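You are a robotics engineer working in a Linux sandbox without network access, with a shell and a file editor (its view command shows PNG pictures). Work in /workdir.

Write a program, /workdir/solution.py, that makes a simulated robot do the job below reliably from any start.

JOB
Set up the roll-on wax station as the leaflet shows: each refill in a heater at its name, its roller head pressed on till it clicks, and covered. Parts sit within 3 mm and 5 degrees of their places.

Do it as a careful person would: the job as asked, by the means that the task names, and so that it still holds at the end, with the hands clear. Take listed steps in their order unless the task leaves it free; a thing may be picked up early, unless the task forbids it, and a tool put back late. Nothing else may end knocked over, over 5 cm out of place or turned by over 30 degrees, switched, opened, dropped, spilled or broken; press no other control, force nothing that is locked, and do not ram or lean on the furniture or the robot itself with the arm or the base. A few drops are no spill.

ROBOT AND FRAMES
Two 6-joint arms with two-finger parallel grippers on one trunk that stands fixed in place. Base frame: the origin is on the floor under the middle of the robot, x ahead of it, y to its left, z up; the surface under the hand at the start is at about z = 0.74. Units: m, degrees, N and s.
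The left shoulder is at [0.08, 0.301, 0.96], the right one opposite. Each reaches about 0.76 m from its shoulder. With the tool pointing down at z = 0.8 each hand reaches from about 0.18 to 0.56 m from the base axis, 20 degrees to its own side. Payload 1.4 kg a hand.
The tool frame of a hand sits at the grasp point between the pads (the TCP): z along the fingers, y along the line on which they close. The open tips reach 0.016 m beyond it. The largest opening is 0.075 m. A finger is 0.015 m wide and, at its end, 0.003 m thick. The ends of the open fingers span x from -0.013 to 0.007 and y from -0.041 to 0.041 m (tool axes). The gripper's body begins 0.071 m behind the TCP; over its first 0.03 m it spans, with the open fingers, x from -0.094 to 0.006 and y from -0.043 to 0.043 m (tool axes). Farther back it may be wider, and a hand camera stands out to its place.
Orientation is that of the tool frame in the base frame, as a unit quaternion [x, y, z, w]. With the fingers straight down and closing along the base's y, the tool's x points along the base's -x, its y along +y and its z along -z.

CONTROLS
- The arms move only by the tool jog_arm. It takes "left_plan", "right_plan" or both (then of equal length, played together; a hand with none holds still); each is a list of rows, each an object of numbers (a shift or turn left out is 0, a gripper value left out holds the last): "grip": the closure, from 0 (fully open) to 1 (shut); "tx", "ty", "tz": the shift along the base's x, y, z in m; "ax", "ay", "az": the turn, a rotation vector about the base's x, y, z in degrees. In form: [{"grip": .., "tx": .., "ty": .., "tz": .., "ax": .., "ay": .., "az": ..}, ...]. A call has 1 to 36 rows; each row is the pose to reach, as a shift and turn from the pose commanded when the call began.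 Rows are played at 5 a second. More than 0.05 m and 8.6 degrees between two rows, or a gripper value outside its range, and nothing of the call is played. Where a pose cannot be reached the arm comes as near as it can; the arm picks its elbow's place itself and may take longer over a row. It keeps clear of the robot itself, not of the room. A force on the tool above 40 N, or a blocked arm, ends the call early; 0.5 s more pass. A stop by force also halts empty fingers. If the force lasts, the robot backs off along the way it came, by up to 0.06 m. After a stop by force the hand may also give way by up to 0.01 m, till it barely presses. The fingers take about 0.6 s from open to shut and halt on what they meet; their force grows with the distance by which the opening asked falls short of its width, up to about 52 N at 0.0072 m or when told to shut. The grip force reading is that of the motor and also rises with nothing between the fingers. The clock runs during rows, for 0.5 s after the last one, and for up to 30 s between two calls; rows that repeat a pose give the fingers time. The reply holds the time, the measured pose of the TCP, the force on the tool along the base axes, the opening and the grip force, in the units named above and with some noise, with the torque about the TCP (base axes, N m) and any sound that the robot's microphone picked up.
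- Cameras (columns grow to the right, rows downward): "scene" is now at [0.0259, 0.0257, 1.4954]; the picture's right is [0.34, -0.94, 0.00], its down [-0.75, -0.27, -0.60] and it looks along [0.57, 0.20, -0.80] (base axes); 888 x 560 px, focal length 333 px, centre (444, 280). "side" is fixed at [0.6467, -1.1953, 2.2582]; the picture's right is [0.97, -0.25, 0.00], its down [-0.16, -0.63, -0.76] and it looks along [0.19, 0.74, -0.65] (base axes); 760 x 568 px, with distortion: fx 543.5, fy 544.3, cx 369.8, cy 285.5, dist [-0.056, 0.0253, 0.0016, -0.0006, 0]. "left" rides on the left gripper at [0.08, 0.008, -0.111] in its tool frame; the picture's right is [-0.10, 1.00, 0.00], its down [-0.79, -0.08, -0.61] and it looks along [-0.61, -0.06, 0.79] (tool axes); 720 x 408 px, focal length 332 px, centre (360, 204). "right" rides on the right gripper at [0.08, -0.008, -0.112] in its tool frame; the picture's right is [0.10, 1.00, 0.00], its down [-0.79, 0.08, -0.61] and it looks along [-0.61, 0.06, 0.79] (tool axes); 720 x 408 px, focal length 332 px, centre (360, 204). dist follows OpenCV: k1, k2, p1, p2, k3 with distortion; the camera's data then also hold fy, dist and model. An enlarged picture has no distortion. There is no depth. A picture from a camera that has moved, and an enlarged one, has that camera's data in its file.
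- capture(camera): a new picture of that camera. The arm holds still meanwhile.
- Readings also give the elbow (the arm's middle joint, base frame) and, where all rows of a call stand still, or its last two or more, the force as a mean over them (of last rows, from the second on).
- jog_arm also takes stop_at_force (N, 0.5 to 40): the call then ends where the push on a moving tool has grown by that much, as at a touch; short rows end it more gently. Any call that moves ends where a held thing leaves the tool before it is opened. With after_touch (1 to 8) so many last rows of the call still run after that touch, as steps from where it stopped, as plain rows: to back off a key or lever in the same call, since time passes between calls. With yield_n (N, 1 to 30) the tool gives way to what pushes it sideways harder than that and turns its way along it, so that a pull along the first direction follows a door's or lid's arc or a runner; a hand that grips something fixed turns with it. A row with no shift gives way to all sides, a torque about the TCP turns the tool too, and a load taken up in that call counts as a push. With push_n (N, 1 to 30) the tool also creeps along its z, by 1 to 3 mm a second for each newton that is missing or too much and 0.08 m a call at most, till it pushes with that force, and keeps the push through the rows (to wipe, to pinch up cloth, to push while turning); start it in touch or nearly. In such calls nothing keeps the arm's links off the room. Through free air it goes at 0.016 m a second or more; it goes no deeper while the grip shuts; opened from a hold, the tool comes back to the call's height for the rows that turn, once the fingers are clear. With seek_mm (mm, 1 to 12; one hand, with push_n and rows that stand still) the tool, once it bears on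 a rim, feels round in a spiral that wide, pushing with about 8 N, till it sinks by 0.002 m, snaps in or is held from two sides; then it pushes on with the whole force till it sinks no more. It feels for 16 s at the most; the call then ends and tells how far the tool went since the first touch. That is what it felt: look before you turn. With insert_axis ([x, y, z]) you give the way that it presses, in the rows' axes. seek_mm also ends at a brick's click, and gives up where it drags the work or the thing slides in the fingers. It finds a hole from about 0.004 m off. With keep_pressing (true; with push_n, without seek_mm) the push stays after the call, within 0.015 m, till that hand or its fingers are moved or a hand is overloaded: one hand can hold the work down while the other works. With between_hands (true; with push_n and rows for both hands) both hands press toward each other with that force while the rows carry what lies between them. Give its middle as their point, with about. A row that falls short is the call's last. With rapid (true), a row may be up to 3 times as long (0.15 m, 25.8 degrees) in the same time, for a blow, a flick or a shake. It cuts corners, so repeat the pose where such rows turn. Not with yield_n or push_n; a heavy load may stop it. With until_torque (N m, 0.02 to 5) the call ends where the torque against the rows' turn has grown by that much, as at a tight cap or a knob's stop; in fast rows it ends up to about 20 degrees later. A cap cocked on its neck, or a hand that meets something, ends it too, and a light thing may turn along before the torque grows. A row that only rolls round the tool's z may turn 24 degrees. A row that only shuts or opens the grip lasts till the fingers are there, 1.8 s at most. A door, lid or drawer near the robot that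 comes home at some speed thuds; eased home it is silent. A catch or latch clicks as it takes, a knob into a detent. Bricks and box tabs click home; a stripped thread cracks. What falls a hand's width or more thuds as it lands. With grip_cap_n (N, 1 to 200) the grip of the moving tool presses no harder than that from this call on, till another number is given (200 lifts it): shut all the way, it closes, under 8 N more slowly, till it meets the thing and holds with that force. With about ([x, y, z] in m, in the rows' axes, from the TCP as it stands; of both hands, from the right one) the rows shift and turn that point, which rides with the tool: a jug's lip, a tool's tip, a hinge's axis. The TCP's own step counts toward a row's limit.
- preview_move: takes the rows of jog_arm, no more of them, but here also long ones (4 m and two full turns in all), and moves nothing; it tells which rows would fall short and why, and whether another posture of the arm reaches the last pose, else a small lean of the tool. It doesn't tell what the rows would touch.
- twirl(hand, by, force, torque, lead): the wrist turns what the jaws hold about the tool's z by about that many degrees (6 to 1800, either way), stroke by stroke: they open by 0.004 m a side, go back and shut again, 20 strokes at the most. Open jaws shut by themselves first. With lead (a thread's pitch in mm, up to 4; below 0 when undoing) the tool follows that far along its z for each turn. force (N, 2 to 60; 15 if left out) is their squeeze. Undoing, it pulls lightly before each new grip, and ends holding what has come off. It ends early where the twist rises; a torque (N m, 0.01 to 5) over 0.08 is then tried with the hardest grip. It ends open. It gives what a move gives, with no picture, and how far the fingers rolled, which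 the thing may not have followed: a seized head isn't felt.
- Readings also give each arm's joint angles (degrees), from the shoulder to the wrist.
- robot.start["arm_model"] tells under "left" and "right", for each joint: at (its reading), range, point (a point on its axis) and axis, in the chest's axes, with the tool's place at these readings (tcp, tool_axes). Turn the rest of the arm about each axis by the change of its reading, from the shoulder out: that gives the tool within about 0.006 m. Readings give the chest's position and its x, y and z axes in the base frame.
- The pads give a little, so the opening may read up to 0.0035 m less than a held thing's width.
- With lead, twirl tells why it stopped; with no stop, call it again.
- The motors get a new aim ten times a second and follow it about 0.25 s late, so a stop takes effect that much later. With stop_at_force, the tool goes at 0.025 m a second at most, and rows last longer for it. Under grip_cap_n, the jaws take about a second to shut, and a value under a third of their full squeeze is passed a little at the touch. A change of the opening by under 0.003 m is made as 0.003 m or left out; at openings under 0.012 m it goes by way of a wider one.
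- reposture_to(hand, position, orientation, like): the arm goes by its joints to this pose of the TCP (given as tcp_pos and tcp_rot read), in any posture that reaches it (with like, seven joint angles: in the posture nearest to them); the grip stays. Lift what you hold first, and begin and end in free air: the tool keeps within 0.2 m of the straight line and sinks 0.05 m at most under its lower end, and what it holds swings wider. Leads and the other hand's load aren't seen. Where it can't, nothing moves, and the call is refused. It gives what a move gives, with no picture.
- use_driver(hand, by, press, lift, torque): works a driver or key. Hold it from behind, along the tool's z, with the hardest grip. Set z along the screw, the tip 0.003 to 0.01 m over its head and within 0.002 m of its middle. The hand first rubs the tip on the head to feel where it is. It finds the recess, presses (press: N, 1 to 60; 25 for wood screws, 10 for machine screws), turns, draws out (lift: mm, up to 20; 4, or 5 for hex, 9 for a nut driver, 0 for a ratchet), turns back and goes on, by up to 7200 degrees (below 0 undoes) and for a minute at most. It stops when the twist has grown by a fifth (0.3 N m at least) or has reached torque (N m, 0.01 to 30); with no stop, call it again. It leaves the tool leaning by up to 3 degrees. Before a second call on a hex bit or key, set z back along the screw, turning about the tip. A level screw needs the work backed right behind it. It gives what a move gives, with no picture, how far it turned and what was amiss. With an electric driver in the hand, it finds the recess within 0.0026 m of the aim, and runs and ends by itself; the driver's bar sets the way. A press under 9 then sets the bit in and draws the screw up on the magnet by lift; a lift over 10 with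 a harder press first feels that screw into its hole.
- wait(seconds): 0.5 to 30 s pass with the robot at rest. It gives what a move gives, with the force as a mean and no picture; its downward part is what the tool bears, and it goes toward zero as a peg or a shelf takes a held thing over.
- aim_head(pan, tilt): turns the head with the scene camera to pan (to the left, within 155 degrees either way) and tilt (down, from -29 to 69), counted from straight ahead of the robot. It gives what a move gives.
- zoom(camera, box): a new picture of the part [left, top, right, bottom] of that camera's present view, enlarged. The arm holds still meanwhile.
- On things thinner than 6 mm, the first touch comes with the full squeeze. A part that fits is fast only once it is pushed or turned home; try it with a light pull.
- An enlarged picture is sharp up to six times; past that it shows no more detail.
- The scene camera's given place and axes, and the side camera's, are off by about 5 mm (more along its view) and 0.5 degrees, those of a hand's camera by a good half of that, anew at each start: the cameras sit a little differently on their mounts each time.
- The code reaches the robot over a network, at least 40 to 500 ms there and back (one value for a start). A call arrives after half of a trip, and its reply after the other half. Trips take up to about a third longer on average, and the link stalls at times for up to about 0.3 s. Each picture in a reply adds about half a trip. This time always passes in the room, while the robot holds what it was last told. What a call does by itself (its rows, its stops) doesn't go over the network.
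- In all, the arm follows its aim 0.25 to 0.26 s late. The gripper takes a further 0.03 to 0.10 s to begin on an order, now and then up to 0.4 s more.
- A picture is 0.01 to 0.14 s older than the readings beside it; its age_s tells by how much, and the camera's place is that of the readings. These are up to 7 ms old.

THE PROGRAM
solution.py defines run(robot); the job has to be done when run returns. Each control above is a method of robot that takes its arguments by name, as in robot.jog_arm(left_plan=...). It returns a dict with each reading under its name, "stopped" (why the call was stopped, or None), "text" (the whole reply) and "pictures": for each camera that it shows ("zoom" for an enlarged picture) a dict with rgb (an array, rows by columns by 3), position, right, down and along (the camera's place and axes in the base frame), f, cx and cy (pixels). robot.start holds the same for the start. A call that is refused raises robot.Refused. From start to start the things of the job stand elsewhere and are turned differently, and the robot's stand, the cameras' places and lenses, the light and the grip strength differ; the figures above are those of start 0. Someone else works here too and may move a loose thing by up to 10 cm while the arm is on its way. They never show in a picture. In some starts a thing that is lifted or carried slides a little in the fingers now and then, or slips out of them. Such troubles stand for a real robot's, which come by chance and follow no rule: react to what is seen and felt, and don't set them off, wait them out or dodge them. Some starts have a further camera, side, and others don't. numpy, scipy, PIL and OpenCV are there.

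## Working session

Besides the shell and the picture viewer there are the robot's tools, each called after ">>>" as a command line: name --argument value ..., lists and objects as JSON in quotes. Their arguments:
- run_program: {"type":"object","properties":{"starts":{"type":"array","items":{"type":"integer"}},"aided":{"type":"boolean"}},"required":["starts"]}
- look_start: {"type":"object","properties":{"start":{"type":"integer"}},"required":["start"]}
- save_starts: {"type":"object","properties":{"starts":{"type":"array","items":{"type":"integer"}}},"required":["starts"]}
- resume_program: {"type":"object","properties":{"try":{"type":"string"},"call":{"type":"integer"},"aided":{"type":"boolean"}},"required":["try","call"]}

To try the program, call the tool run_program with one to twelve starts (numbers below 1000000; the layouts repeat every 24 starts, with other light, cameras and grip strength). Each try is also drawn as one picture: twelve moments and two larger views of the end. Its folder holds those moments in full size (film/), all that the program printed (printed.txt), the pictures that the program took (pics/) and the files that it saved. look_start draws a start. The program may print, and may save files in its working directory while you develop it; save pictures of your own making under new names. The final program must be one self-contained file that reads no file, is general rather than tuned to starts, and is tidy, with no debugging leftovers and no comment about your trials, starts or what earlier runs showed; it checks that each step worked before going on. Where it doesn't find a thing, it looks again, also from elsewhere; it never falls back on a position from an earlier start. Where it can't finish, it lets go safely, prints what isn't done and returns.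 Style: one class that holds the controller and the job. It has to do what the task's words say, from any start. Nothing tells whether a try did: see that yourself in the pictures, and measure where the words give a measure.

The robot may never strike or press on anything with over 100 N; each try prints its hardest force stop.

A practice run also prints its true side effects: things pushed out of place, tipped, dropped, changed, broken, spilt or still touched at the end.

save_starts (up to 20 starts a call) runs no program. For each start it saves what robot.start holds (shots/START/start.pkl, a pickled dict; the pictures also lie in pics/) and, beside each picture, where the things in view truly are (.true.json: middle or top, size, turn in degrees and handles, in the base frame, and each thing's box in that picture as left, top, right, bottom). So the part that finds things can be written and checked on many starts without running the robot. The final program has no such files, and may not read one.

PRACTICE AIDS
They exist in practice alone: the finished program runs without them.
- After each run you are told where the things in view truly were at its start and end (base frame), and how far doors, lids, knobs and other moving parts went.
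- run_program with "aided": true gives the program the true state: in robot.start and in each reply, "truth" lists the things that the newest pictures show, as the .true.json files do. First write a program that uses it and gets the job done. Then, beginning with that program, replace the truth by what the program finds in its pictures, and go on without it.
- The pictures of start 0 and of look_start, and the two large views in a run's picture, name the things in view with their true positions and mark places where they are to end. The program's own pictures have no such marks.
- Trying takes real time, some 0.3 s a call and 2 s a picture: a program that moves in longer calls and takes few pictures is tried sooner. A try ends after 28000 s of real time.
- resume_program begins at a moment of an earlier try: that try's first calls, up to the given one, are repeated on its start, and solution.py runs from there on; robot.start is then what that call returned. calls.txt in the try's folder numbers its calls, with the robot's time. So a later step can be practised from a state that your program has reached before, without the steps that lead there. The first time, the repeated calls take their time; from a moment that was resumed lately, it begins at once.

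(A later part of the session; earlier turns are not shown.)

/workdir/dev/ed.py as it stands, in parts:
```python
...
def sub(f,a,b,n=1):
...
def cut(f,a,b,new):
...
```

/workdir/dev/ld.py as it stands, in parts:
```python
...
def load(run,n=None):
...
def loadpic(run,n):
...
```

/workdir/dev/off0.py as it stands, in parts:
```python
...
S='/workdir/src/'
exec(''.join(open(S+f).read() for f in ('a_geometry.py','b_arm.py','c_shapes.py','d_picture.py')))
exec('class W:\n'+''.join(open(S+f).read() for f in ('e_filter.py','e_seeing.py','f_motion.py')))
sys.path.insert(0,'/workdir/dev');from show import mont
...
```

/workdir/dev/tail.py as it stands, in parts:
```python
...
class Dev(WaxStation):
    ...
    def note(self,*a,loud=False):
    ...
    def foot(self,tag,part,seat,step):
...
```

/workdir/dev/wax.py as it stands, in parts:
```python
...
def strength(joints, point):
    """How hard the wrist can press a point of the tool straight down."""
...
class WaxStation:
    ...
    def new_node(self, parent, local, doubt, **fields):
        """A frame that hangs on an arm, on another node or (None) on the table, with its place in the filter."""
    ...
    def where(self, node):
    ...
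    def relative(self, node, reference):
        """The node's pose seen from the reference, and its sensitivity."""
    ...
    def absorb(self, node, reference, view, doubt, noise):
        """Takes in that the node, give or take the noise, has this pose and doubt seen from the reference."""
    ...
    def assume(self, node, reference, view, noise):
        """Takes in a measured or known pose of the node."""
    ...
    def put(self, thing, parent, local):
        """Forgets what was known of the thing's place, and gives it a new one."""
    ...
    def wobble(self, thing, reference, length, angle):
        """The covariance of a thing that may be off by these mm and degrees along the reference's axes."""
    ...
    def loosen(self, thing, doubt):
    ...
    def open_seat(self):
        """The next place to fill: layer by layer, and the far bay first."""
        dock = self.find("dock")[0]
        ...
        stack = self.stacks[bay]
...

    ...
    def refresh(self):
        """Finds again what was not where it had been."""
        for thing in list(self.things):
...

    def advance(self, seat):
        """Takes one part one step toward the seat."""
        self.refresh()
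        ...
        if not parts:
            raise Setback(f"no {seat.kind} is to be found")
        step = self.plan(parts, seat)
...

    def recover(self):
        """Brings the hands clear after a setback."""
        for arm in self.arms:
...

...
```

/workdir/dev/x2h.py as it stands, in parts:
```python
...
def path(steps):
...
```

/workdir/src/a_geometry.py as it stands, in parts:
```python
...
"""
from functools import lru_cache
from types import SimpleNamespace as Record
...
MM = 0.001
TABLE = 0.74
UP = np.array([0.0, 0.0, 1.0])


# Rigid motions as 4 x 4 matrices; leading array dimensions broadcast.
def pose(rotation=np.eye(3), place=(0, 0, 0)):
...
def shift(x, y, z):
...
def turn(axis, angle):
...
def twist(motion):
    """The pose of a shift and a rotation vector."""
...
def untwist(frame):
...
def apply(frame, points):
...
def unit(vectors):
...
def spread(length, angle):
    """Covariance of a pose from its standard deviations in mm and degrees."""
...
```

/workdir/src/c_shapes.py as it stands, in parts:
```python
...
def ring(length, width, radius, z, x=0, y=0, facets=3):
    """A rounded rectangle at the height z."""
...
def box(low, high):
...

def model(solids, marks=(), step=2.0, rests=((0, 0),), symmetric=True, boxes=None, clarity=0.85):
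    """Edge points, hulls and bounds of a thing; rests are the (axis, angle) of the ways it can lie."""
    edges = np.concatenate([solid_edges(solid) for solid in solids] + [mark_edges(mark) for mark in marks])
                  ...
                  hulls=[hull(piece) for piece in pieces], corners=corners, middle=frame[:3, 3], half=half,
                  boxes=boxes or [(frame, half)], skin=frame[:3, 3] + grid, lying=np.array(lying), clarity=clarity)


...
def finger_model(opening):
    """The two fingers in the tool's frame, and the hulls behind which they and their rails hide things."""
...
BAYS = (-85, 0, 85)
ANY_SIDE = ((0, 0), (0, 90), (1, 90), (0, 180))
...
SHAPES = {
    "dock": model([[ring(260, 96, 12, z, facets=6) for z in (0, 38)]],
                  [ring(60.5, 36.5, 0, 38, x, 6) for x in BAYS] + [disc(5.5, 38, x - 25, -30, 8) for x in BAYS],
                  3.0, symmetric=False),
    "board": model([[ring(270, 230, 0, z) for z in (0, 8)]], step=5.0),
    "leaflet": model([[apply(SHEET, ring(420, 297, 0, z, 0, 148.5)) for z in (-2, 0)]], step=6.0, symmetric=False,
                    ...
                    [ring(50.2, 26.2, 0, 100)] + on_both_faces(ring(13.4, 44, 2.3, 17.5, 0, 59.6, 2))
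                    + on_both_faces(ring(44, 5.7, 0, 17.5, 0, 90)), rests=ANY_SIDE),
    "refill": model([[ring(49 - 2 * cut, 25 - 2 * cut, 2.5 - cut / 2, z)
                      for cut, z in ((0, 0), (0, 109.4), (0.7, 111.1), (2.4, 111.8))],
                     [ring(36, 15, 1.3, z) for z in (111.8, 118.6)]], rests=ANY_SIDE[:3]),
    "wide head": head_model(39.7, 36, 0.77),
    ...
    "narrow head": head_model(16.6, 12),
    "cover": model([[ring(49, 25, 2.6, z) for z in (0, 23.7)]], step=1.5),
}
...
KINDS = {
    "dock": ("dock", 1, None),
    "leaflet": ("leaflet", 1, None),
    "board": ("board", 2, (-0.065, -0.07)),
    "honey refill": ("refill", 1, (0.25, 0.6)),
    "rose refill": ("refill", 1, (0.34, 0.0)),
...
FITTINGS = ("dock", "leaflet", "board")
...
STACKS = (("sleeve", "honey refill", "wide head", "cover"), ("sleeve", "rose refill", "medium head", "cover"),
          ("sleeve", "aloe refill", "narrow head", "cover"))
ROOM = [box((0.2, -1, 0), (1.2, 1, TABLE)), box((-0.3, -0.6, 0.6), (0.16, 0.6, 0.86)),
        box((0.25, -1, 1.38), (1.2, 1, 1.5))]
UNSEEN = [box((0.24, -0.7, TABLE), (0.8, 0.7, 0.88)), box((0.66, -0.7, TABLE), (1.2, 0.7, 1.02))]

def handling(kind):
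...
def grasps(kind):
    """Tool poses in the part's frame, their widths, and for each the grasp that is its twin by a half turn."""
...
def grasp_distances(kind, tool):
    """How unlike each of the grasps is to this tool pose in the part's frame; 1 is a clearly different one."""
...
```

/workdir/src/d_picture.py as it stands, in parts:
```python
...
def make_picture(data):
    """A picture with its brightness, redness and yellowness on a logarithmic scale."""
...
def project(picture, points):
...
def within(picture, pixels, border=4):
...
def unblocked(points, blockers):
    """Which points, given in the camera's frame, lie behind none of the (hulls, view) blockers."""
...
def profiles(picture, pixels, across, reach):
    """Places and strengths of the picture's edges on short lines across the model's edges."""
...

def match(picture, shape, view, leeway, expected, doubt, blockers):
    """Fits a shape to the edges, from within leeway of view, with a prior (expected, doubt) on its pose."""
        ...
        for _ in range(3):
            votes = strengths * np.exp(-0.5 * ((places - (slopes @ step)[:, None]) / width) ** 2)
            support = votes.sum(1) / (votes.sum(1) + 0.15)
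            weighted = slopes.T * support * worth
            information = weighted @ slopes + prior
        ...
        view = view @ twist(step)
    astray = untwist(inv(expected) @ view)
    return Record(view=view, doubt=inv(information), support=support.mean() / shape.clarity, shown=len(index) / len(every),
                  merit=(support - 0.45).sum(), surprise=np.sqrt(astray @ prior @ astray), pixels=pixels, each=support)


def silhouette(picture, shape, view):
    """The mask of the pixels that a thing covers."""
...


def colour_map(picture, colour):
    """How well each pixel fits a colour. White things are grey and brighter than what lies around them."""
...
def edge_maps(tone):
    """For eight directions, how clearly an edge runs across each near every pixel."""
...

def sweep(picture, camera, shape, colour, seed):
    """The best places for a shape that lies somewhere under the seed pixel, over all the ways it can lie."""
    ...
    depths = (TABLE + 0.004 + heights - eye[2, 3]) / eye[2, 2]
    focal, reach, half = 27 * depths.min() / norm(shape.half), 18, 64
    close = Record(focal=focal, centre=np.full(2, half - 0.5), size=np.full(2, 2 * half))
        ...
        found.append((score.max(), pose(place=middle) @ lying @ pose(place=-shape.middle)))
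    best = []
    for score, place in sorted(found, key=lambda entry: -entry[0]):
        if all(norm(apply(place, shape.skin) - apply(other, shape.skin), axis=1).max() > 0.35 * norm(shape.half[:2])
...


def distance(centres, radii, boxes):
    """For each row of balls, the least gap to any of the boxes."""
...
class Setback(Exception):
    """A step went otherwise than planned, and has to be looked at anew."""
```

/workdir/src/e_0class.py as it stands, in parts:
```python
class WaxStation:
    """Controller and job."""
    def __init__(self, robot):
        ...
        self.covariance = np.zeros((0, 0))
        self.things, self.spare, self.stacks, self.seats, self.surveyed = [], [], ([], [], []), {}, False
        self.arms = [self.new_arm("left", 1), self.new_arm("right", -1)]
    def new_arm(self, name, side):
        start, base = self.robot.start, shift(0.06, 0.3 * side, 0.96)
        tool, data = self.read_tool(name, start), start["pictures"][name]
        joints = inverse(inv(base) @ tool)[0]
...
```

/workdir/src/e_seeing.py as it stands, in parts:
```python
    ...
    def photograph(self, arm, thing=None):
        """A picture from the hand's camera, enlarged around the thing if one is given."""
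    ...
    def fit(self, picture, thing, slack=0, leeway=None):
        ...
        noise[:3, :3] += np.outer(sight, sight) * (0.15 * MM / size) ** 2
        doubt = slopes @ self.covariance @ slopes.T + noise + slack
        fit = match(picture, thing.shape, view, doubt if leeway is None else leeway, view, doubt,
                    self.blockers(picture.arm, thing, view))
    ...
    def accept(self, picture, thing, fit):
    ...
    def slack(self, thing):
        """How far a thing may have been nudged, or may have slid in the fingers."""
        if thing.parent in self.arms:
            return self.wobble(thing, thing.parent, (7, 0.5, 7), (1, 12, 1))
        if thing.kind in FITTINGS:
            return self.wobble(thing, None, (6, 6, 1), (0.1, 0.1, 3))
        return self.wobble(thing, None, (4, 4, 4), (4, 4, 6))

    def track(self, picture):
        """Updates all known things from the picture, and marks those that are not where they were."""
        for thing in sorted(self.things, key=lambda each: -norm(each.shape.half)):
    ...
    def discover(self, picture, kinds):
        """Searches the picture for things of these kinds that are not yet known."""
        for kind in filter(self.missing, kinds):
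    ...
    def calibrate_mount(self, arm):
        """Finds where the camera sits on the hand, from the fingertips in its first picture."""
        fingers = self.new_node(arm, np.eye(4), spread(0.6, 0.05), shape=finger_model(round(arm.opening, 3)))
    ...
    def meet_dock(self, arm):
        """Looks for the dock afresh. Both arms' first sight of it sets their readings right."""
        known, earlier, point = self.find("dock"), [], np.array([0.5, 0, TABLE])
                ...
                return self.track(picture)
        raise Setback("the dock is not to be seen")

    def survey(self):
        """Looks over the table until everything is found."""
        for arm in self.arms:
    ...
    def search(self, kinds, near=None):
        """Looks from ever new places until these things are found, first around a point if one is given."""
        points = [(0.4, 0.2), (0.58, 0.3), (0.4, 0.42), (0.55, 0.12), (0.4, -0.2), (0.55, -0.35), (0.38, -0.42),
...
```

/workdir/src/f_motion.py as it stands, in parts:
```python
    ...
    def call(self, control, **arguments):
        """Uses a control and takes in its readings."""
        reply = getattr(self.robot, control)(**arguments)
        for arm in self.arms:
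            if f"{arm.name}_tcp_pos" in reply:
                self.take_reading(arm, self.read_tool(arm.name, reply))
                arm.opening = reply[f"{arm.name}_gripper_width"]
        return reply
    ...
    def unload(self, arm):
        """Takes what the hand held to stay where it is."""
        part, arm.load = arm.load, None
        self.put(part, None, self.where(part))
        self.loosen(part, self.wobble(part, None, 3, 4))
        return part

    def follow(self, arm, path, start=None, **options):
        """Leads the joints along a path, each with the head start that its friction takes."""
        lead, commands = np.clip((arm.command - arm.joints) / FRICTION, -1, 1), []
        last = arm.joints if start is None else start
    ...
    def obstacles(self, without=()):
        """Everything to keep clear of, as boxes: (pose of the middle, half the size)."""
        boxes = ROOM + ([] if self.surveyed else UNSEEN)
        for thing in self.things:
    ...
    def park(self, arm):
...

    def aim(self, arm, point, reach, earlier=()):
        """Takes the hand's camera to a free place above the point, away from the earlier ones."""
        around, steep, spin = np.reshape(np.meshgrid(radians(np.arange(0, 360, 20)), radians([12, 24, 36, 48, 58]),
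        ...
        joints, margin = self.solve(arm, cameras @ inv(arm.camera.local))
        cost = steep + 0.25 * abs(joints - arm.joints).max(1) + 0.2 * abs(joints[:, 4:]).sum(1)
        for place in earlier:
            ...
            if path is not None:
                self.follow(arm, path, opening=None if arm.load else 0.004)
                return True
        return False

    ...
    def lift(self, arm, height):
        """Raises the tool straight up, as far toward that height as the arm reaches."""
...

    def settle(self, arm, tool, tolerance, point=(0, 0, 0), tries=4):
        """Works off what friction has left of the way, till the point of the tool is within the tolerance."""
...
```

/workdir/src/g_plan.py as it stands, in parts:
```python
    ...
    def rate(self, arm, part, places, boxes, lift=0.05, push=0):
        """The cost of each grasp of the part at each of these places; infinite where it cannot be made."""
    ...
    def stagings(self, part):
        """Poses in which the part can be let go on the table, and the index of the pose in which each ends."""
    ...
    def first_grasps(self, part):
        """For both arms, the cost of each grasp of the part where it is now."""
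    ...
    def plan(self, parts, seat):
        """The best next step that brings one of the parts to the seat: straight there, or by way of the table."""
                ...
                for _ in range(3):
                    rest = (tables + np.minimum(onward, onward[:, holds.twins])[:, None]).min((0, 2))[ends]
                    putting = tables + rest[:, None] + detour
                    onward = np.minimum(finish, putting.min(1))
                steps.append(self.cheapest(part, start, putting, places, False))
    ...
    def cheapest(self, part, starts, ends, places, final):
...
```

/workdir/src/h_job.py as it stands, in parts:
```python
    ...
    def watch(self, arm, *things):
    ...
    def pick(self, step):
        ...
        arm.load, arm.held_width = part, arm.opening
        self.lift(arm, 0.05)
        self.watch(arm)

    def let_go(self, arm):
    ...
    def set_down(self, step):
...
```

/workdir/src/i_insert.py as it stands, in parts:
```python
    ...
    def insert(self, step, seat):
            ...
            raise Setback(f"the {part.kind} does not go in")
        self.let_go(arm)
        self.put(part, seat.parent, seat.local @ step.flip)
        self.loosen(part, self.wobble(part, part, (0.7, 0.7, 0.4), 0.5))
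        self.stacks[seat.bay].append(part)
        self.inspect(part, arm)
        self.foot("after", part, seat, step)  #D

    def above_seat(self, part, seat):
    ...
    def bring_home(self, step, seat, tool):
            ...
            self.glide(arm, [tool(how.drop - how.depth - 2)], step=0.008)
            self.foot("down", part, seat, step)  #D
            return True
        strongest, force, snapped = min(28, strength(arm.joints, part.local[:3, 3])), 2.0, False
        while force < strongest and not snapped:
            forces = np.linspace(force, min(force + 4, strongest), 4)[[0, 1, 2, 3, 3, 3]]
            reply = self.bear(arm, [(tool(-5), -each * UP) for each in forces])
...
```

View /tmp/m.png

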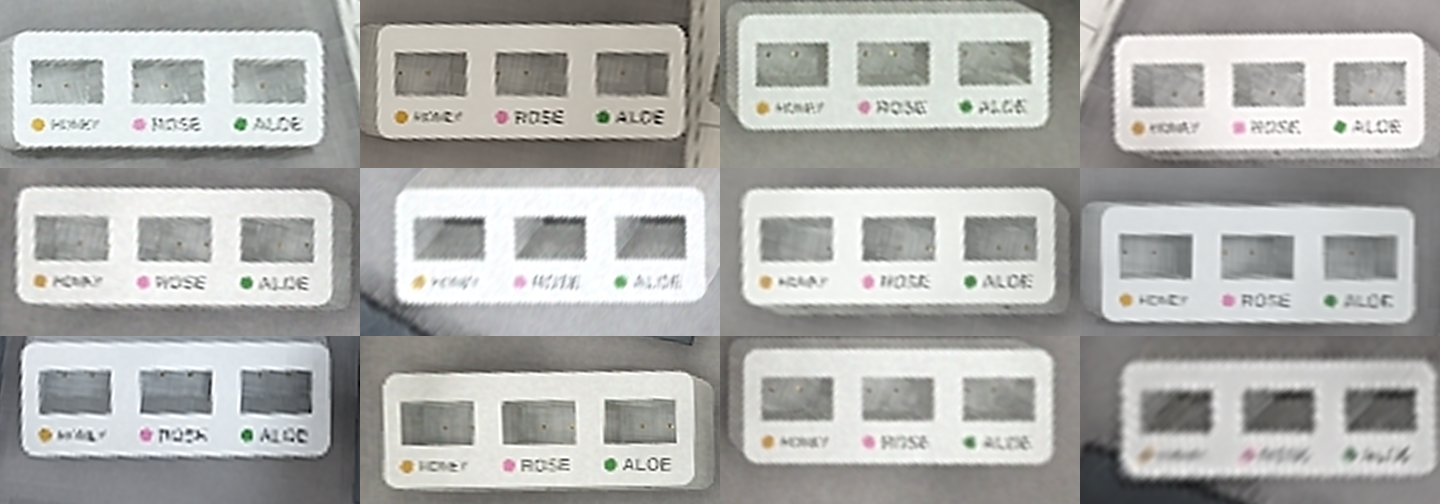

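```bash
cd /workdir && python3 - <<'E'
exec(open('/workdir/dev/ed.py').read())
# ---- shapes
sub('c_shapes.py','''def model(solids, marks=(), step=2.0, rests=((0, 0),), symmetric=True, boxes=None, clarity=0.85):
    """Edge points, hulls and bounds of a thing; rests are the (axis, angle) of the ways it can lie."""''',
'''def model(solids, marks=(), step=2.0, rests=((0, 0),), rolls=(), symmetric=True, boxes=None, clarity=0.85):
    """Edge points, hulls and bounds of a thing.

    Rests are the (axis, angle) of the ways it can lie, rolls the turns about x after which it looks nearly the same,
    and clarity is the share of its edges that a camera makes out.
    """''')
sub('c_shapes.py','''lying=np.array(lying), clarity=clarity)''','''lying=np.array(lying), clarity=clarity,
                  lookalikes=[frame @ turn(0, radians(roll)) @ inv(frame) for roll in rolls])''')
sub('c_shapes.py','17.5, 0, 90)), rests=ANY_SIDE),','17.5, 0, 90)), rests=ANY_SIDE, rolls=[180]),')
sub('c_shapes.py','rests=ANY_SIDE[:3]),','rests=ANY_SIDE[:3], rolls=[180]),')
sub('c_shapes.py','''for z in (0, 23.7)]], step=1.5),''','''for z in (0, 23.7)]], [ring(41.5, 17.3, 0, 0)[::-1]], 1.5,
                   rests=ANY_SIDE[::2], rolls=[90, 180, 270]),''')
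sub('c_shapes.py','''UNSEEN = [box((0.24, -0.7, TABLE), (0.8, 0.7, 0.88)), box((0.66, -0.7, TABLE), (1.2, 0.7, 1.02))]''',
'''UNSEEN_PARTS = box((0.24, -0.7, TABLE), (0.8, 0.7, 0.88))
UNSEEN_LEAFLET = shift(0.66, 0, TABLE) @ turn(1, radians(-63)) @ shift(0.15, 0, -0.06), np.array([0.15, 0.6, 0.06])''')
# ---- picture
sub('d_picture.py','''def match(picture''','''def backing(places, strengths, spot, width):
    """The edges' votes for a spot on each line, and how well they back it."""
    votes = strengths * np.exp(-0.5 * ((places - spot) / width) ** 2)
    return votes, votes.sum(1) / (votes.sum(1) + 0.15)


def match(picture''')
sub('d_picture.py','''            votes = strengths * np.exp(-0.5 * ((places - (slopes @ step)[:, None]) / width) ** 2)
            support = votes.sum(1) / (votes.sum(1) + 0.15)
''','''            votes, support = backing(places, strengths, (slopes @ step)[:, None], width)
''')
cut('d_picture.py','''    astray = untwist(inv(expected) @ view)
    return Record(view=view''','def silhouette','''    astray, around = untwist(inv(expected) @ view), profiles(picture, pixels[::2], across[::2], int(8 * width))
    fit = Record(view=view, doubt=inv(information), support=support.mean() / shape.clarity, merit=(support - 0.45).sum(),
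                 shown=len(index) / len(every), surprise=np.sqrt(astray @ prior @ astray), astray=astray,
                 clutter=np.mean([backing(*around, side * 5 * width, width)[1] for side in (1, -1)]))
    fit.pixels, fit.each = pixels, support  #D
    return fit


''')
cut('d_picture.py','def sweep(','    focal, reach, half','''def distinct(found, shape):
    """The best eight of these (score, pose) pairs that differ from each other."""
    best = []
    for _, place in sorted(found, key=lambda entry: -entry[0]):
        if len(best) < 8 and all(norm(apply(place, shape.corners) - apply(other, shape.corners), axis=1).max()
                                 > 0.35 * norm(shape.half[:2]) for other in best):
            best.append(place)
    return best


def scan(picture, camera, shape, colour):
    """The best places anywhere on the table for a large thing, by its upper edges and its colour."""
    coarse = Record(focal=picture.focal / 4, centre=(picture.centre - 1.5) / 4, size=picture.size // 4)
    tone, colour, clear = (cv2.resize(layer.astype("f4"), tuple(coarse.size), interpolation=cv2.INTER_AREA)
                           for layer in (picture.tone, colour, picture.open))
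    maps = np.concatenate([edge_maps(tone * 1.5) - 0.1, [colour - 0.6]]) * (clear > 0.99)
    maps[:, [0, -1]] = maps[:, :, [0, -1]] = 0
    upper = np.flatnonzero(shape.sharp & (shape.normals[..., 2].max(1) > 0.4))
    upper = upper[np.linspace(0, len(upper) - 1, 48).astype(int)]
    points = np.vstack([shape.points[upper], shape.middle + 0.7 * (shape.points[upper[::4]] - shape.middle)])
    back, grid = inv(camera), np.reshape(np.mgrid[0.3:0.8:0.01, -0.6:0.6:0.01, TABLE:1], (3, -1)).T
    grid = grid[within(coarse, project(coarse, apply(back, grid)), -15)]
    found = []
    for lying in turn(2, radians(np.arange(0, 360 * len(shape.lying) / 48, 3))) if len(grid) else ():
        seen = (apply(back, grid)[:, None] + points @ (back @ lying)[:3, :3].T).astype("f4")
        tangents = (shape.tangents[upper] @ (back @ lying)[:3, :3].T).astype("f4")
        along = tangents[:, :2] * seen[:, :48, 2:] - seen[:, :48, :2] * tangents[:, 2:]
        layer = np.rint(np.arctan2(-along[..., 0], along[..., 1]) * 8 / np.pi).astype(int) % 8
        u, v = np.moveaxis(np.rint(project(coarse, seen)).clip(0, coarse.size - 1).astype(int), -1, 0)
        score = maps[layer, v[:, :48], u[:, :48]].mean(1) + 0.25 * maps[8, v[:, 48:], u[:, 48:]].mean(1)
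        found.append((score.max(), pose(place=grid[score.argmax()]) @ lying))
    return distinct(found, shape)


def sweep(picture, camera, shape, colour, seed, floor):
    """The best places for a part that lies on the floor under the seed pixel, over all the ways it can lie."""
    ray = unit(np.r_[seed - picture.centre, picture.focal])
    axes = Rotation.align_vectors([ray], [UP])[0].as_matrix()
    eye, heights = camera @ pose(axes), -apply(shape.lying, shape.corners - shape.middle)[..., 2].min(1)
    if eye[2, 2] > -0.2:
        return []
    depths = (floor + heights - eye[2, 3]) / eye[2, 2]
''')
cut('d_picture.py','''    best = []
    for score, place in sorted(found''','def distance','''    return distinct(found, shape)


''')
E
cat > /tmp/new_seeing.py <<'E'
    def track(self, picture):
        """Updates all known things from the picture, and marks those that are not where they were."""
        for thing in sorted(self.things, key=lambda each: -norm(each.shape.half)):
            held, fit = thing.parent in self.arms, self.fit(picture, thing)
            if not fit or fit.shown < 0.25:
                continue
            if held:
                wider = self.fit(picture, thing, self.slack(thing))
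                if wider and wider.support > max(0.6, fit.support - 0.02) and self.has_slid(thing, wider):
                    fit = wider
            elif fit.shown > 0.4 and (fit.support < 0.85 or fit.surprise > 4):
                wider = self.fit(picture, thing, self.slack(thing))
                if wider and wider.support > max(0.75, fit.support + 0.08 * (fit.surprise < 4.5) - 0.02):
                    fit = wider
            if fit.support > (0.6 if held else 0.72) and fit.surprise < 5:
                self.accept(picture, thing, fit)
            elif fit.shown > 0.5 and fit.support < 0.5:
                thing.lost = True
        return picture

    @staticmethod
    def has_slid(thing, fit):
        moved = apply(twist(fit.astray), thing.shape.middle[None]) - thing.shape.middle
        return norm(moved) > 2 * MM or norm(fit.astray[3:]) * norm(thing.shape.half) > 2.8 * MM

    def identify(self, picture, thing, places, colour):
        """The best match for the thing among these places and their lookalikes. The thing is put there."""
        shape, before, fits = thing.shape, thing.local, []
        loose = ((40, 40, 0.3), (0.05, 0.05, 30)) if thing.kind in FITTINGS else ((30, 30, 6), (9, 9, 20))

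        def attempt(place):
            self.put(thing, None, place)
            fit = self.fit(picture, thing, self.wobble(thing, None, *loose),
                           self.wobble(thing, None, min(55 * norm(shape.half) + 1, 8), 3))
            if fit and fit.surprise < 5:
                covered, fit.start = silhouette(picture, shape, fit.view) > 0, place
                if colour[covered].sum() > 0.15 * covered.sum() * fit.shown:
                    fits.append(fit)

        for place in places:
            attempt(place)
        if fits:
            found = self.where(picture.arm.camera) @ max(fits, key=lambda fit: fit.merit).view
            for lookalike in shape.lookalikes:
                attempt(found @ lookalike)
        best = max(fits, key=lambda fit: fit.merit * (1 + 0.1 * (fit.start[2, 2] > 0.9)), default=None)
        self.put(thing, None, best.start if best else before)
        return best

    def open_ground(self, picture, kind):
        """Marks the pixels where a thing of this kind may show: in the work area, and not behind something known."""
        camera = self.where(picture.arm.camera)
        pixels = np.moveaxis(np.mgrid[:picture.size[1]:4, :picture.size[0]:4][::-1], 0, -1)
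        rays = np.dstack([pixels - picture.centre, np.full(pixels.shape[:2], picture.focal)]) / picture.focal
        sights = rays @ camera[:3, :3].T
        ground = camera[:3, 3] + sights * (camera[2, 3] - TABLE - 0.03) / np.maximum(-sights[..., 2:], 0.01)
        free = (abs(ground[..., :2] - [0.5, 0]) < [0.3, 0.7]).all(-1) | (kind in FITTINGS)
        fingers = [(finger_model(round(picture.arm.opening, 3)).screens, inv(picture.arm.camera.local))]
        free &= unblocked(rays.reshape(-1, 3) * 0.3, fingers).reshape(free.shape)
        picture.open = cv2.resize(free.astype("u1"), tuple(picture.size), interpolation=cv2.INTER_NEAREST) > 0
        for thing in self.things:
            beneath = thing.kind == "board" or (thing.kind == "dock" and KINDS[kind][2] and kind != "board")
            if not beneath and not thing.lost:
                picture.open &= silhouette(picture, thing.shape, inv(camera) @ self.where(thing)) == 0

    def missing(self, kind):
        return KINDS[kind][1] - sum(thing.kind == kind for thing in self.things)

    def discover(self, picture, kinds):
        """Searches the picture for things of these kinds that are not yet known."""
        for kind in filter(self.missing, kinds):
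            colour, tried = colour_map(picture, KINDS[kind][2]), np.zeros(picture.size[::-1], "u1")
            for _ in range(8):
                thing = self.spare.pop() if self.spare else self.new_node(None, np.eye(4), spread(1, 1))
                thing.kind, thing.shape, thing.lost, thing.penalty = kind, SHAPES[KINDS[kind][0]], False, np.zeros((2, 1))
                self.open_ground(picture, kind)
                if kind in FITTINGS:
                    found = more = self.spot_fitting(picture, thing, colour, tried)
                else:
                    found, more = self.spot_part(picture, thing, colour, tried)
                if not found:
                    self.spare.append(thing)
                if not more or not self.missing(kind):
                    break

    def spot_fitting(self, picture, thing, colour, tried):
        camera = self.where(picture.arm.camera)
        for other in self.find(thing.kind):
            tried |= silhouette(picture, other.shape, inv(camera) @ self.where(other)) * (other is not thing)
        colour = colour * picture.open * (tried == 0)
        return self.adopt(picture, thing, self.identify(picture, thing, scan(picture, camera, thing.shape, colour), colour))

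    def spot_part(self, picture, thing, colour, tried):
        """Tries the likeliest patch of colour, then an enlarged picture of it. Tells: found, and worth going on."""
        arm, camera = picture.arm, self.where(picture.arm.camera)
        size = picture.focal * norm(thing.shape.half) / (camera[2, 3] - TABLE) * 0.8
        scale = max(1, size / 10)
        patch, around, left = (cv2.resize(layer.astype("f4"), None, fx=1 / scale, fy=1 / scale,
                                          interpolation=cv2.INTER_AREA)
                               for layer in (colour * picture.open, colour, picture.open & (tried == 0)))
        mass = left * (cv2.GaussianBlur(patch, (0, 0), 0.4 * size / scale, borderType=cv2.BORDER_CONSTANT)
                       - 0.6 * cv2.GaussianBlur(around, (0, 0), 1.2 * size / scale))
        if mass.max() < 0.15:
            return False, False
        seed = (np.array(np.unravel_index(mass.argmax(), mass.shape)[::-1]) + 0.5) * scale
        cv2.circle(tried, seed.astype(int).tolist(), int(0.9 * size), 1, -1)
        fit = self.identify(picture, thing, self.places_under(picture, thing, colour, seed), colour * picture.open)
        if not fit or fit.support < 0.7 or fit.shown < 0.55:
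            return False, True
        shot = self.photograph(arm, thing)
        self.open_ground(shot, thing.kind)
        colour = colour_map(shot, KINDS[thing.kind][2])
        seed = project(shot, apply(fit.view, thing.shape.middle[None]))[0]
        places = [camera @ fit.view] + self.places_under(shot, thing, colour, seed)
        return self.adopt(shot, thing, self.identify(shot, thing, places, colour * shot.open)), True

    def places_under(self, picture, thing, colour, seed):
        """Where a part under the seed pixel may lie: on the table, or on the dock if that is behind it."""
        camera, floors = self.where(picture.arm.camera), [TABLE + 0.004]
        for dock in self.find("dock"):
            covered = silhouette(picture, dock.shape, inv(camera) @ dock.local)
            if covered[tuple(seed.clip(0, picture.size - 1).astype(int)[::-1])]:
                floors.append(TABLE + 2 * dock.shape.half[2])
        return [place for floor in floors
                for place in sweep(picture, camera, thing.shape, colour * picture.open, seed, floor)]

    def adopt(self, picture, thing, fit):
        """Takes a match for a thing if it is good enough and leaves the room of the others to them."""
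        if not fit:
            return False
        middle = apply(self.where(picture.arm.camera) @ fit.view, thing.shape.middle[None])[None]
        others = [(self.where(other) @ frame, half) for other in self.things for frame, half in other.shape.boxes
                  if (other.kind == "board") == (thing.kind == "board") and not other.lost]
        support, shown = {"dock": (0.88, 0.75 - 0.4 * thing.lost), "leaflet": (0.8, 0.45),
                          "board": (0.72, 0.5)}.get(thing.kind, (0.78, 0.7))
        self.note("adopt?", thing.kind, np.round(middle[0, 0] * 100), "%.2f %.2f c%.2f up%.1f" % (fit.support, fit.shown, fit.clutter, thing.local[2, 2]))  #D
        if fit.support < support or fit.shown < shown or fit.clutter > 0.4 or distance(middle, 0, others)[0] < 0.005:
            return False
        if thing not in self.things:
            self.things.append(thing)
        self.accept(picture, thing, fit)
        return True

    def forget(self, thing):
        self.things.remove(thing)
        self.spare.append(thing)

    def find(self, kind):
        return [thing for thing in self.things if thing.kind == kind]

    def look(self, arm, kinds):
        """Follows the known things in a new picture, drops those that have gone, and looks for these kinds."""
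        picture = self.track(self.photograph(arm))
        for thing in list(self.things):
            if thing.lost and thing.parent is None and thing.kind != "dock":
                self.forget(thing)
        self.discover(picture, kinds)

    def calibrate_mount(self, arm):
        """Finds where the camera sits on the hand, from the fingertips in its first picture."""
        fingers = self.new_node(arm, np.eye(4), spread(0.6, 0.05), shape=finger_model(round(arm.opening, 3)))
        view, slopes = self.relative(fingers, arm.camera)
        doubt = slopes @ self.covariance @ slopes.T + spread(0.1, 0.01)
        data = self.robot.start["pictures"][arm.name]
        fit = match(make_picture(data), fingers.shape, view, doubt, view, doubt, [])
        if fit and fit.support > 0.8:
            self.absorb(fingers, arm.camera, fit.view, fit.doubt, spread(0.1, 0.01))

    def dock_views(self, arm, point):
        """Pictures of the place where the dock is looked for, each from somewhere else."""
        earlier = []
        self.park(self.other(arm))
        for step in ((-3, 0), (0, 0), (3, 0), (0, -8), (0, 8), (-3, 0), (0, -16), (0, 16), (0, 0)):
            if self.aim(arm, np.r_[point[:2] + np.array(step) / 100, TABLE], 0.45, earlier):
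                yield self.photograph(arm)
        raise Setback("the dock is not to be seen")

    def meet_dock(self, arm):
        """Looks for the dock afresh. Both arms' first sight of it sets their readings right."""
        known = self.find("dock")
        for picture in self.dock_views(arm, known[0].local[:2, 3] if known else np.array([0.5, 0])):
            others, self.things = self.things, []
            self.discover(picture, ["dock"])
            found, self.things = self.things, others + self.things
            if found:
                if known:
                    self.assume(found[0], known[0], np.eye(4), spread(0.05, 0.02))
                    self.forget(found[0])
                return self.track(picture)

    def follow_dock(self, dock):
        """Finds a dock that has been moved, with all that stands in it."""
        before, riders = dock.local, [part for stack in self.stacks for part in stack]
        for picture in self.dock_views(self.arms[int(before[1, 3] < 0)], before[:2, 3]):
            for part in riders:
                part.lost = True
            self.open_ground(picture, "dock")
            for part in riders:
                part.lost = False
            if self.spot_fitting(picture, dock, colour_map(picture, None), np.zeros(picture.size[::-1], "u1")):
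                return self.track(picture)
            dock.local = before

    def survey(self):
        """Looks over the table until everything is found."""
        for arm in self.arms:
            self.calibrate_mount(arm)
            self.park(arm)
        for arm in self.arms:
            self.discover(self.meet_dock(arm), FITTINGS)
            earlier = []
            if self.missing("leaflet") and self.aim(arm, (0.76, self.find("dock")[0].local[1, 3], 0.82), 0.62, earlier):
                self.look(arm, FITTINGS)
            for point, reach in (((0.5, 0.3 * arm.side, TABLE), 0.42), ((0.42, 0.3 * arm.side, TABLE), 0.36)):
                if self.aim(arm, point, reach, earlier):
                    self.look(arm, KINDS)
            self.park(arm)
        self.search([kind for kind in KINDS if kind != "leaflet"])

    def search(self, kinds, near=None):
        """Looks from ever new places until these things are found, first around a point if one is given."""
        points = [(0.4, 0.2), (0.58, 0.3), (0.4, 0.42), (0.55, 0.12), (0.4, -0.2), (0.55, -0.35), (0.38, -0.42),
                  (0.38, 0), (0.62, -0.1), (0.6, 0.48), (0.45, -0.55)]
        if near is None:
            family = [self.where(thing)[:2, 3] for thing in self.things if thing.parent is None
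                      and any(self.missing(kind) and kind.split()[-1] in thing.kind for kind in kinds)]
            near = np.mean(family or [(0.5, 0)], 0)
        earlier, self.searching = [], True
        for point in [near[:2]] * 2 + sorted(points, key=lambda point: norm(point - near[:2])) * 2:
            if not any(map(self.missing, kinds)):
                break
            arm = self.arms[int(point[1] < -0.02)]
            self.park(self.other(arm))
            if any(self.aim(arm, (*point, TABLE + 0.02), reach, earlier) for reach in (0.34, 0.42)):
                self.look(arm, KINDS)
        self.searching = False

E
python3 - <<'E'
exec(open('/workdir/dev/ed.py').read())
cut('e_seeing.py','    def track(self',None,open('/tmp/new_seeing.py').read())
sub('e_seeing.py','''        doubt = slopes @ self.covariance @ slopes.T + noise + slack
''','''        if thing.parent in self.arms:
            noise += self.wobble(thing, thing.parent, 0.1, (0.1, np.degrees(1.5 * MM / size), 0.1)) * (not np.any(slack))
        doubt = slopes @ self.covariance @ slopes.T + noise + slack
''')
sub('e_0class.py','self.things, self.spare, self.stacks, self.seats, self.surveyed = [], [], ([], [], []), {}, False','self.things, self.spare, self.stacks, self.seats, self.searching = [], [], ([], [], []), {}, True')
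sub('f_motion.py','boxes = ROOM + ([] if self.surveyed else UNSEEN)','boxes = ROOM + [UNSEEN_PARTS] * self.searching + [UNSEEN_LEAFLET] * self.missing("leaflet")')
sub('f_motion.py','''    def aim(self, arm, point, reach, earlier=()):
        """Takes the hand's camera to a free place above the point, away from the earlier ones."""''','''    def aim(self, arm, point, reach, earlier, slant=0):
        """Takes the hand's camera to a free place above the point, away from the earlier ones, and adds it to them."""''')
sub('f_motion.py','cost = steep + 0.25','cost = abs(steep - radians(slant)) + 0.25')
sub('f_motion.py','''else 0.004)
                return True''','''else 0.004)
                earlier.append(self.where(arm.camera)[:3, 3])
                return True''')
sub('f_motion.py','''        reply = getattr(self.robot, control)(**arguments)
''','''        try:
            reply = getattr(self.robot, control)(**arguments)
        except self.robot.Refused as refusal:
            raise Setback(f"the robot refused: {refusal}") from refusal
''')
sub('f_motion.py','''        part, arm.load = arm.load, None
        self.put(part, None, self.where(part))
        self.loosen(part, self.wobble(part, None, 3, 4))
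        return part
''','''        part, arm.load = arm.load, None
        self.detach(part)
        return part

    def detach(self, part):
        self.put(part, None, self.where(part))
        self.loosen(part, self.wobble(part, None, 3, 3))
''')
sub('f_motion.py','''    def settle(''','''    def lift_clear(self, arm):
        """Raises what the hand holds until it is free of all that it stood in."""
        heights = np.arange(0.05, 0.14, 0.02)
        skins = apply(shift(0, 0, heights) @ self.where(arm.load), arm.load.shape.skin)
        self.lift(arm, heights[np.argmax(np.minimum(distance(skins, 0, self.obstacles()), 0.008))])

    def settle(''')
sub('h_job.py','''        self.lift(arm, 0.05)
        self.watch(arm)
''','''        self.lift_clear(arm)
        self.watch(arm)
''')
# insertion
sub('i_insert.py','''        self.let_go(arm)
        self.put(part, seat.parent, seat.local @ step.flip)
        self.loosen(part, self.wobble(part, part, (0.7, 0.7, 0.4), 0.5))
        self.stacks[seat.bay].append(part)
        self.inspect(part, arm)
        self.foot("after", part, seat, step)  #D
''','''        self.let_go(arm)
''')
cut('i_insert.py','''        strongest, force, snapped''',None,'''        strongest, force = min(28, strength(arm.joints, part.local[:3, 3])), 2.0
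        while force < strongest and not seat.clicked:
            forces = np.linspace(force, min(force + 4, strongest), 4)[[0, 1, 2, 3, 3, 3]]
            reply = self.bear(arm, [(tool(-5), -each * UP) for each in forces])
            force, seat.clicked = forces[-1], any(sound in str(reply.get("heard")) for sound in ("snap", "click"))
            self.foot(f"press {force:.0f} {reply.get(arm.name + '_mean force')}", part, seat, step)  #D
        if seat.clicked:
            force, pads = min(force + 3, strongest), shift(0, 0, 0.009)
            self.bear(arm, [(tool(-5) @ pads @ turn(1, radians(rock)) @ inv(pads), -force * UP)
                            for rock in (0, 0, 2, 4, 4, 0, -4, -4, 0, 2, 2, -1, 0, 0)])
            self.foot("rocked", part, seat, step)  #D
        self.bear(arm, [(tool(-7), -each * UP) for each in np.linspace(force, 0.5, 8)])
        self.watch(arm)
        self.foot("eased", part, seat, step)  #D
        return seat.clicked or self.above_seat(part, seat) < 0.5

''')
sub('i_insert.py','''            self.foot("down", part, seat, step)  #D
            return True''','''            self.foot("down", part, seat, step)  #D
            if part.kind == "cover":
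                self.bear(arm, [(tool(-how.depth), -force * UP) for force in (1, 2, 4, 6, 6, 6, 4, 2, 1)])
                self.foot("pressed", part, seat, step)  #D
            return True''')
sub('g_plan.py','''onward[:, holds.twins])[:, None]).min((0, 2))[ends]
''','''onward[:, holds.twins])[:, None]).min((0, 2))[ends]
                    rest = rest.clip(None, 40 if part.parent else np.inf)
''')
E
cat > src/j_run.py <<'E'
    # The job

    def open_seat(self):
        """The next place to fill: layer by layer, and the far bay first."""
        dock = self.find("dock")[0]
        bay = min(range(3), key=lambda each: (len(self.stacks[each]), -dock.local[0, 0] * BAYS[each]))
        stack = self.stacks[bay]
        if len(stack) == len(STACKS[bay]):
            return None
        kind = STACKS[bay][len(stack)]
        spot = (0, 0) if stack else (BAYS[bay] * MM, 6 * MM)
        seat = self.seats.setdefault((bay, kind), Record(bay=bay, kind=kind, penalty=np.zeros((2, 1)), detours=0,
                                                         setbacks=0, local=shift(*spot, handling(kind).seat * MM)))
        seat.parent, seat.clicked = (stack or [dock])[-1], False
        return seat

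    def inspect(self, thing, arm=None, wanted=lambda: True):
        """Looks closely at a thing, from up to three sides till it is as wanted. Tells whether it was seen."""
        middle, earlier, seen = apply(self.where(thing), thing.shape.middle[None])[0], [], False
        arm = arm or self.arms[int(middle[1] < 0)]
        self.park(self.other(arm))
        for slant in (45, 30, 45):
            if any(self.aim(arm, middle, reach + norm(thing.shape.half), earlier, slant) for reach in (0.24, 0.32)):
                self.track(self.photograph(arm))
                seen |= thing in self.track(self.photograph(arm, thing)).seen
                if seen and wanted():
                    break
        thing.lost = not seen
        return seen

    def confirm(self, step, seat):
        """Makes sure that a part that has left the hand sits in its seat; else it counts as loose again."""
        part, home = step.part, seat.local @ step.flip

        def seated():
            astray = untwist(inv(home) @ part.local)
            return seat.clicked or (norm(astray[:2]) < 2.5 * MM and abs(astray[2]) < 2 * MM
                                    and norm(astray[3:]) < radians(5))

        self.put(part, seat.parent, home)
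        self.loosen(part, self.wobble(part, part, (0.7, 0.7, 1), 1))
        seen = self.inspect(part, step.arm, seated)
        self.foot(f"after {seen}", part, seat, step)  #D
        if not (seat.clicked or seen and seated()):
            self.detach(part)
            raise Setback(f"the {part.kind} does not sit in its place")
        self.assume(part, seat.parent, home, spread(np.array([0.5, 0.5, 0.3]), 1))
        part.lost = False
        self.stacks[seat.bay].append(part)

    def refresh(self):
        """Finds again what was not where it had been."""
        dock = self.find("dock")[0]
        if any(thing.lost for thing in sum(self.stacks, [dock])) and not self.inspect(dock):
            self.follow_dock(dock)
        for stack in self.stacks:
            while stack and stack[-1].lost and not self.inspect(stack[-1]):
                self.detach(stack.pop())
            for part in stack:
                part.lost = False
        for thing in list(self.things):
            if thing.lost and thing.parent is None and thing in self.things:
                self.forget(thing)
                self.search([thing.kind] * (thing.kind not in FITTINGS), thing.local[:3, 3])

    def advance(self, seat):
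        """Takes one part one step toward the seat."""
        self.search([seat.kind] * (not self.at_hand(seat.kind)))
        if not self.at_hand(seat.kind):
            raise Setback(f"no {seat.kind} is to be found")
        step = self.plan(self.at_hand(seat.kind), seat)
        alike = np.outer([arm is step.arm for arm in self.arms], np.exp(-grasp_distances(seat.kind, step.grasp) ** 2))
        try:
            if not step.arm.load:
                self.pick(step)
        except Setback:
            step.part.penalty = step.part.penalty + alike
            raise
        if not step.final:
            seat.detours += 1
            return self.set_down(step)
        seat.penalty = seat.penalty + alike + alike[:, grasps(seat.kind).twins]
        try:
            self.insert(step, seat)
        except Setback as trouble:
            self.note("TROUBLE", trouble, loud=True)  #D
            if seat.clicked and step.arm.load:
                self.let_go(step.arm)
            near = norm((inv(self.where(seat.parent) @ seat.local) @ self.where(step.part))[:2, 3]) < 0.015
            if step.arm.load or not near:
                raise trouble
            self.recover()
        self.confirm(step, seat)

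    def at_hand(self, kind):
        """The part that a hand holds, or else the loose parts of this kind."""
        return [arm.load for arm in self.arms if arm.load] or [part for part in self.find(kind) if not part.parent]

    def recover(self):
        """Brings the hands clear after a setback."""
        self.searching = False
        for arm in self.arms:
            with suppress(Setback):
                if arm.load:
                    self.lift_clear(arm)
                elif abs(arm.joints - arm.rest).max() > radians(6):
                    self.let_go(arm)

    def put_away(self, arm):
        """Sets down what the hand holds, wherever there is room."""
        part = arm.load
        places = self.stagings(part)[0] if part else []
        if len(places):
            costs = np.array([self.rate(each, part, places, self.obstacles([part])) for each in self.arms])
            self.set_down(self.cheapest(part, self.first_grasps(part), costs, places, False))

    def assemble(self):
        """Fills seat after seat, and looks the stacks over at the end."""
        checked = False
        for _ in range(MOST_STEPS):
            seat = None
            try:
                self.refresh()
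                seat = self.open_seat()
                if not any(arm.load and not (seat and arm.load.kind == seat.kind) for arm in self.arms):
                    if seat:
                        checked = False
                        self.advance(seat)
                    elif checked:
                        return
                    else:
                        checked = all([self.inspect(stack[-1]) for stack in self.stacks])
                else:
                    self.put_away(self.arms[self.arms[0].load is None])
            except Setback as trouble:
                self.note("SETBACK", trouble, loud=True)  #D
                self.recover()
                if seat:
                    seat.setbacks += 1
                    if seat.setbacks > MOST_SETBACKS:
                        raise
        raise Setback("too many steps went wrong")

    def run(self):
        try:
            self.survey()
            self.assemble()
        except Setback as trouble:
            print(f"Stopped, since {trouble}.")
        for arm in self.arms:
            for action in (self.put_away, self.park):
                with suppress(Setback):
                    action(arm)
        for stack, kinds in zip(self.stacks, STACKS):
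            if len(stack) < len(kinds):
                print(f"Not done at the {kinds[1].split()[0]} bay: {', '.join(kinds[len(stack):])}.")


def run(robot):
    WaxStation(robot).run()
E
python3 - <<'E'
exec(open('/workdir/dev/ed.py').read())
sub('a_geometry.py','from functools','from contextlib import suppress\nfrom functools')
sub('a_geometry.py','UP = np.array([0.0, 0.0, 1.0])\n','UP = np.array([0.0, 0.0, 1.0])\nMOST_STEPS, MOST_SETBACKS = 70, 7\n')
E
python3 dev/mk.py
cat > dev/p2.py <<'E'
import sys;sys.path.insert(0,'/workdir/dev')
from ld import *
for run in ('014_start0','014_start2','014_start4'):
  for n in [int(f[-8:-4]) for f in sorted(glob.glob(f'/workdir/runs/{run}/pic/*.pkl'))[:3]]:
    d,p=loadpic(run,n);d.things=[t for t in d.things if t.kind=='dock'];d.track(p);d.calls=n
    t=time.process_time();d.discover(p,FITTINGS);print(run,n,[t.kind for t in d.things],round(time.process_time()-t,1))
E
OMP_NUM_THREADS=1 python3 dev/p2.py
```

```text
1625 lines
[4 9s] adopt? dock [47.  5. 75.] 0.97 0.75 c0.13 up1.0
[4 9s] adopt? leaflet [ 86. -51.  87.] 0.48 0.55 c0.08 up1.0
[4 9s] adopt? board [ 49. -21.  74.] 0.84 0.52 c0.26 up1.0
[4 9s] adopt? board [49. 40. 74.] 0.69 0.38 c0.21 up1.0
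014_start0 4 ['dock', 'board'] 8.3
[6 13s] adopt? leaflet [75. 13. 87.] 0.91 0.81 c0.27 up1.0
[6 13s] adopt? board [55. 20. 74.] 0.81 0.36 c0.36 up1.0
014_start0 6 ['dock', 'leaflet'] 2.5
[8 19s] adopt? leaflet [49. 14. 87.] 0.52 0.32 c0.26 up1.0
[8 19s] adopt? board [49. 40. 75.] 0.82 0.71 c0.16 up1.0
014_start0 8 ['dock', 'board'] 2.8
[4 9s] adopt? dock [43.  5. 75.] 0.97 0.81 c0.13 up1.0
[4 9s] adopt? leaflet [77.  5. 87.] 0.96 0.32 c0.38 up1.0
[4 9s] adopt? board [51. 32. 74.] 0.71 0.58 c0.23 up1.0
014_start2 4 ['dock'] 7.4
[6 14s] adopt? leaflet [77.  4. 87.] 0.90 0.81 c0.39 up1.0
[6 14s] adopt? board [48. 33. 74.] 0.87 0.22 c0.23 up1.0
014_start2 6 ['dock', 'leaflet'] 2.9
[8 20s] adopt? leaflet [72. 37. 87.] 0.86 0.27 c0.42 up1.0
[8 20s] adopt? board [50. 34. 75.] 0.78 0.68 c0.22 up1.0
014_start2 8 ['dock', 'board'] 2.9
[4 10s] adopt? dock [ 50. -14.  77.] 0.94 0.79 c0.18 up1.0
[4 10s] adopt? leaflet [74.  0. 88.] 0.79 0.42 c0.26 up1.0
[4 10s] adopt? board [44. 21. 75.] 0.91 0.78 c0.17 up1.0
[4 10s] adopt? board [ 46. -34.  74.] 0.80 0.40 c0.36 up1.0
014_start4 4 ['dock', 'board'] 8.7
[6 15s] adopt? leaflet [62.  0. 86.] 0.78 0.48 c0.32 up1.0
[6 15s] adopt? board [43. 21. 75.] 0.86 0.65 c0.17 up1.0
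014_start4 6 ['dock', 'board'] 4.0
[8 21s] adopt? leaflet [38.  9. 87.] 0.59 0.29 c0.08 up1.0
[8 21s] adopt? board [43. 20. 76.] 0.91 0.66 c0.20 up1.0
014_start4 8 ['dock', 'board'] 2.7
```

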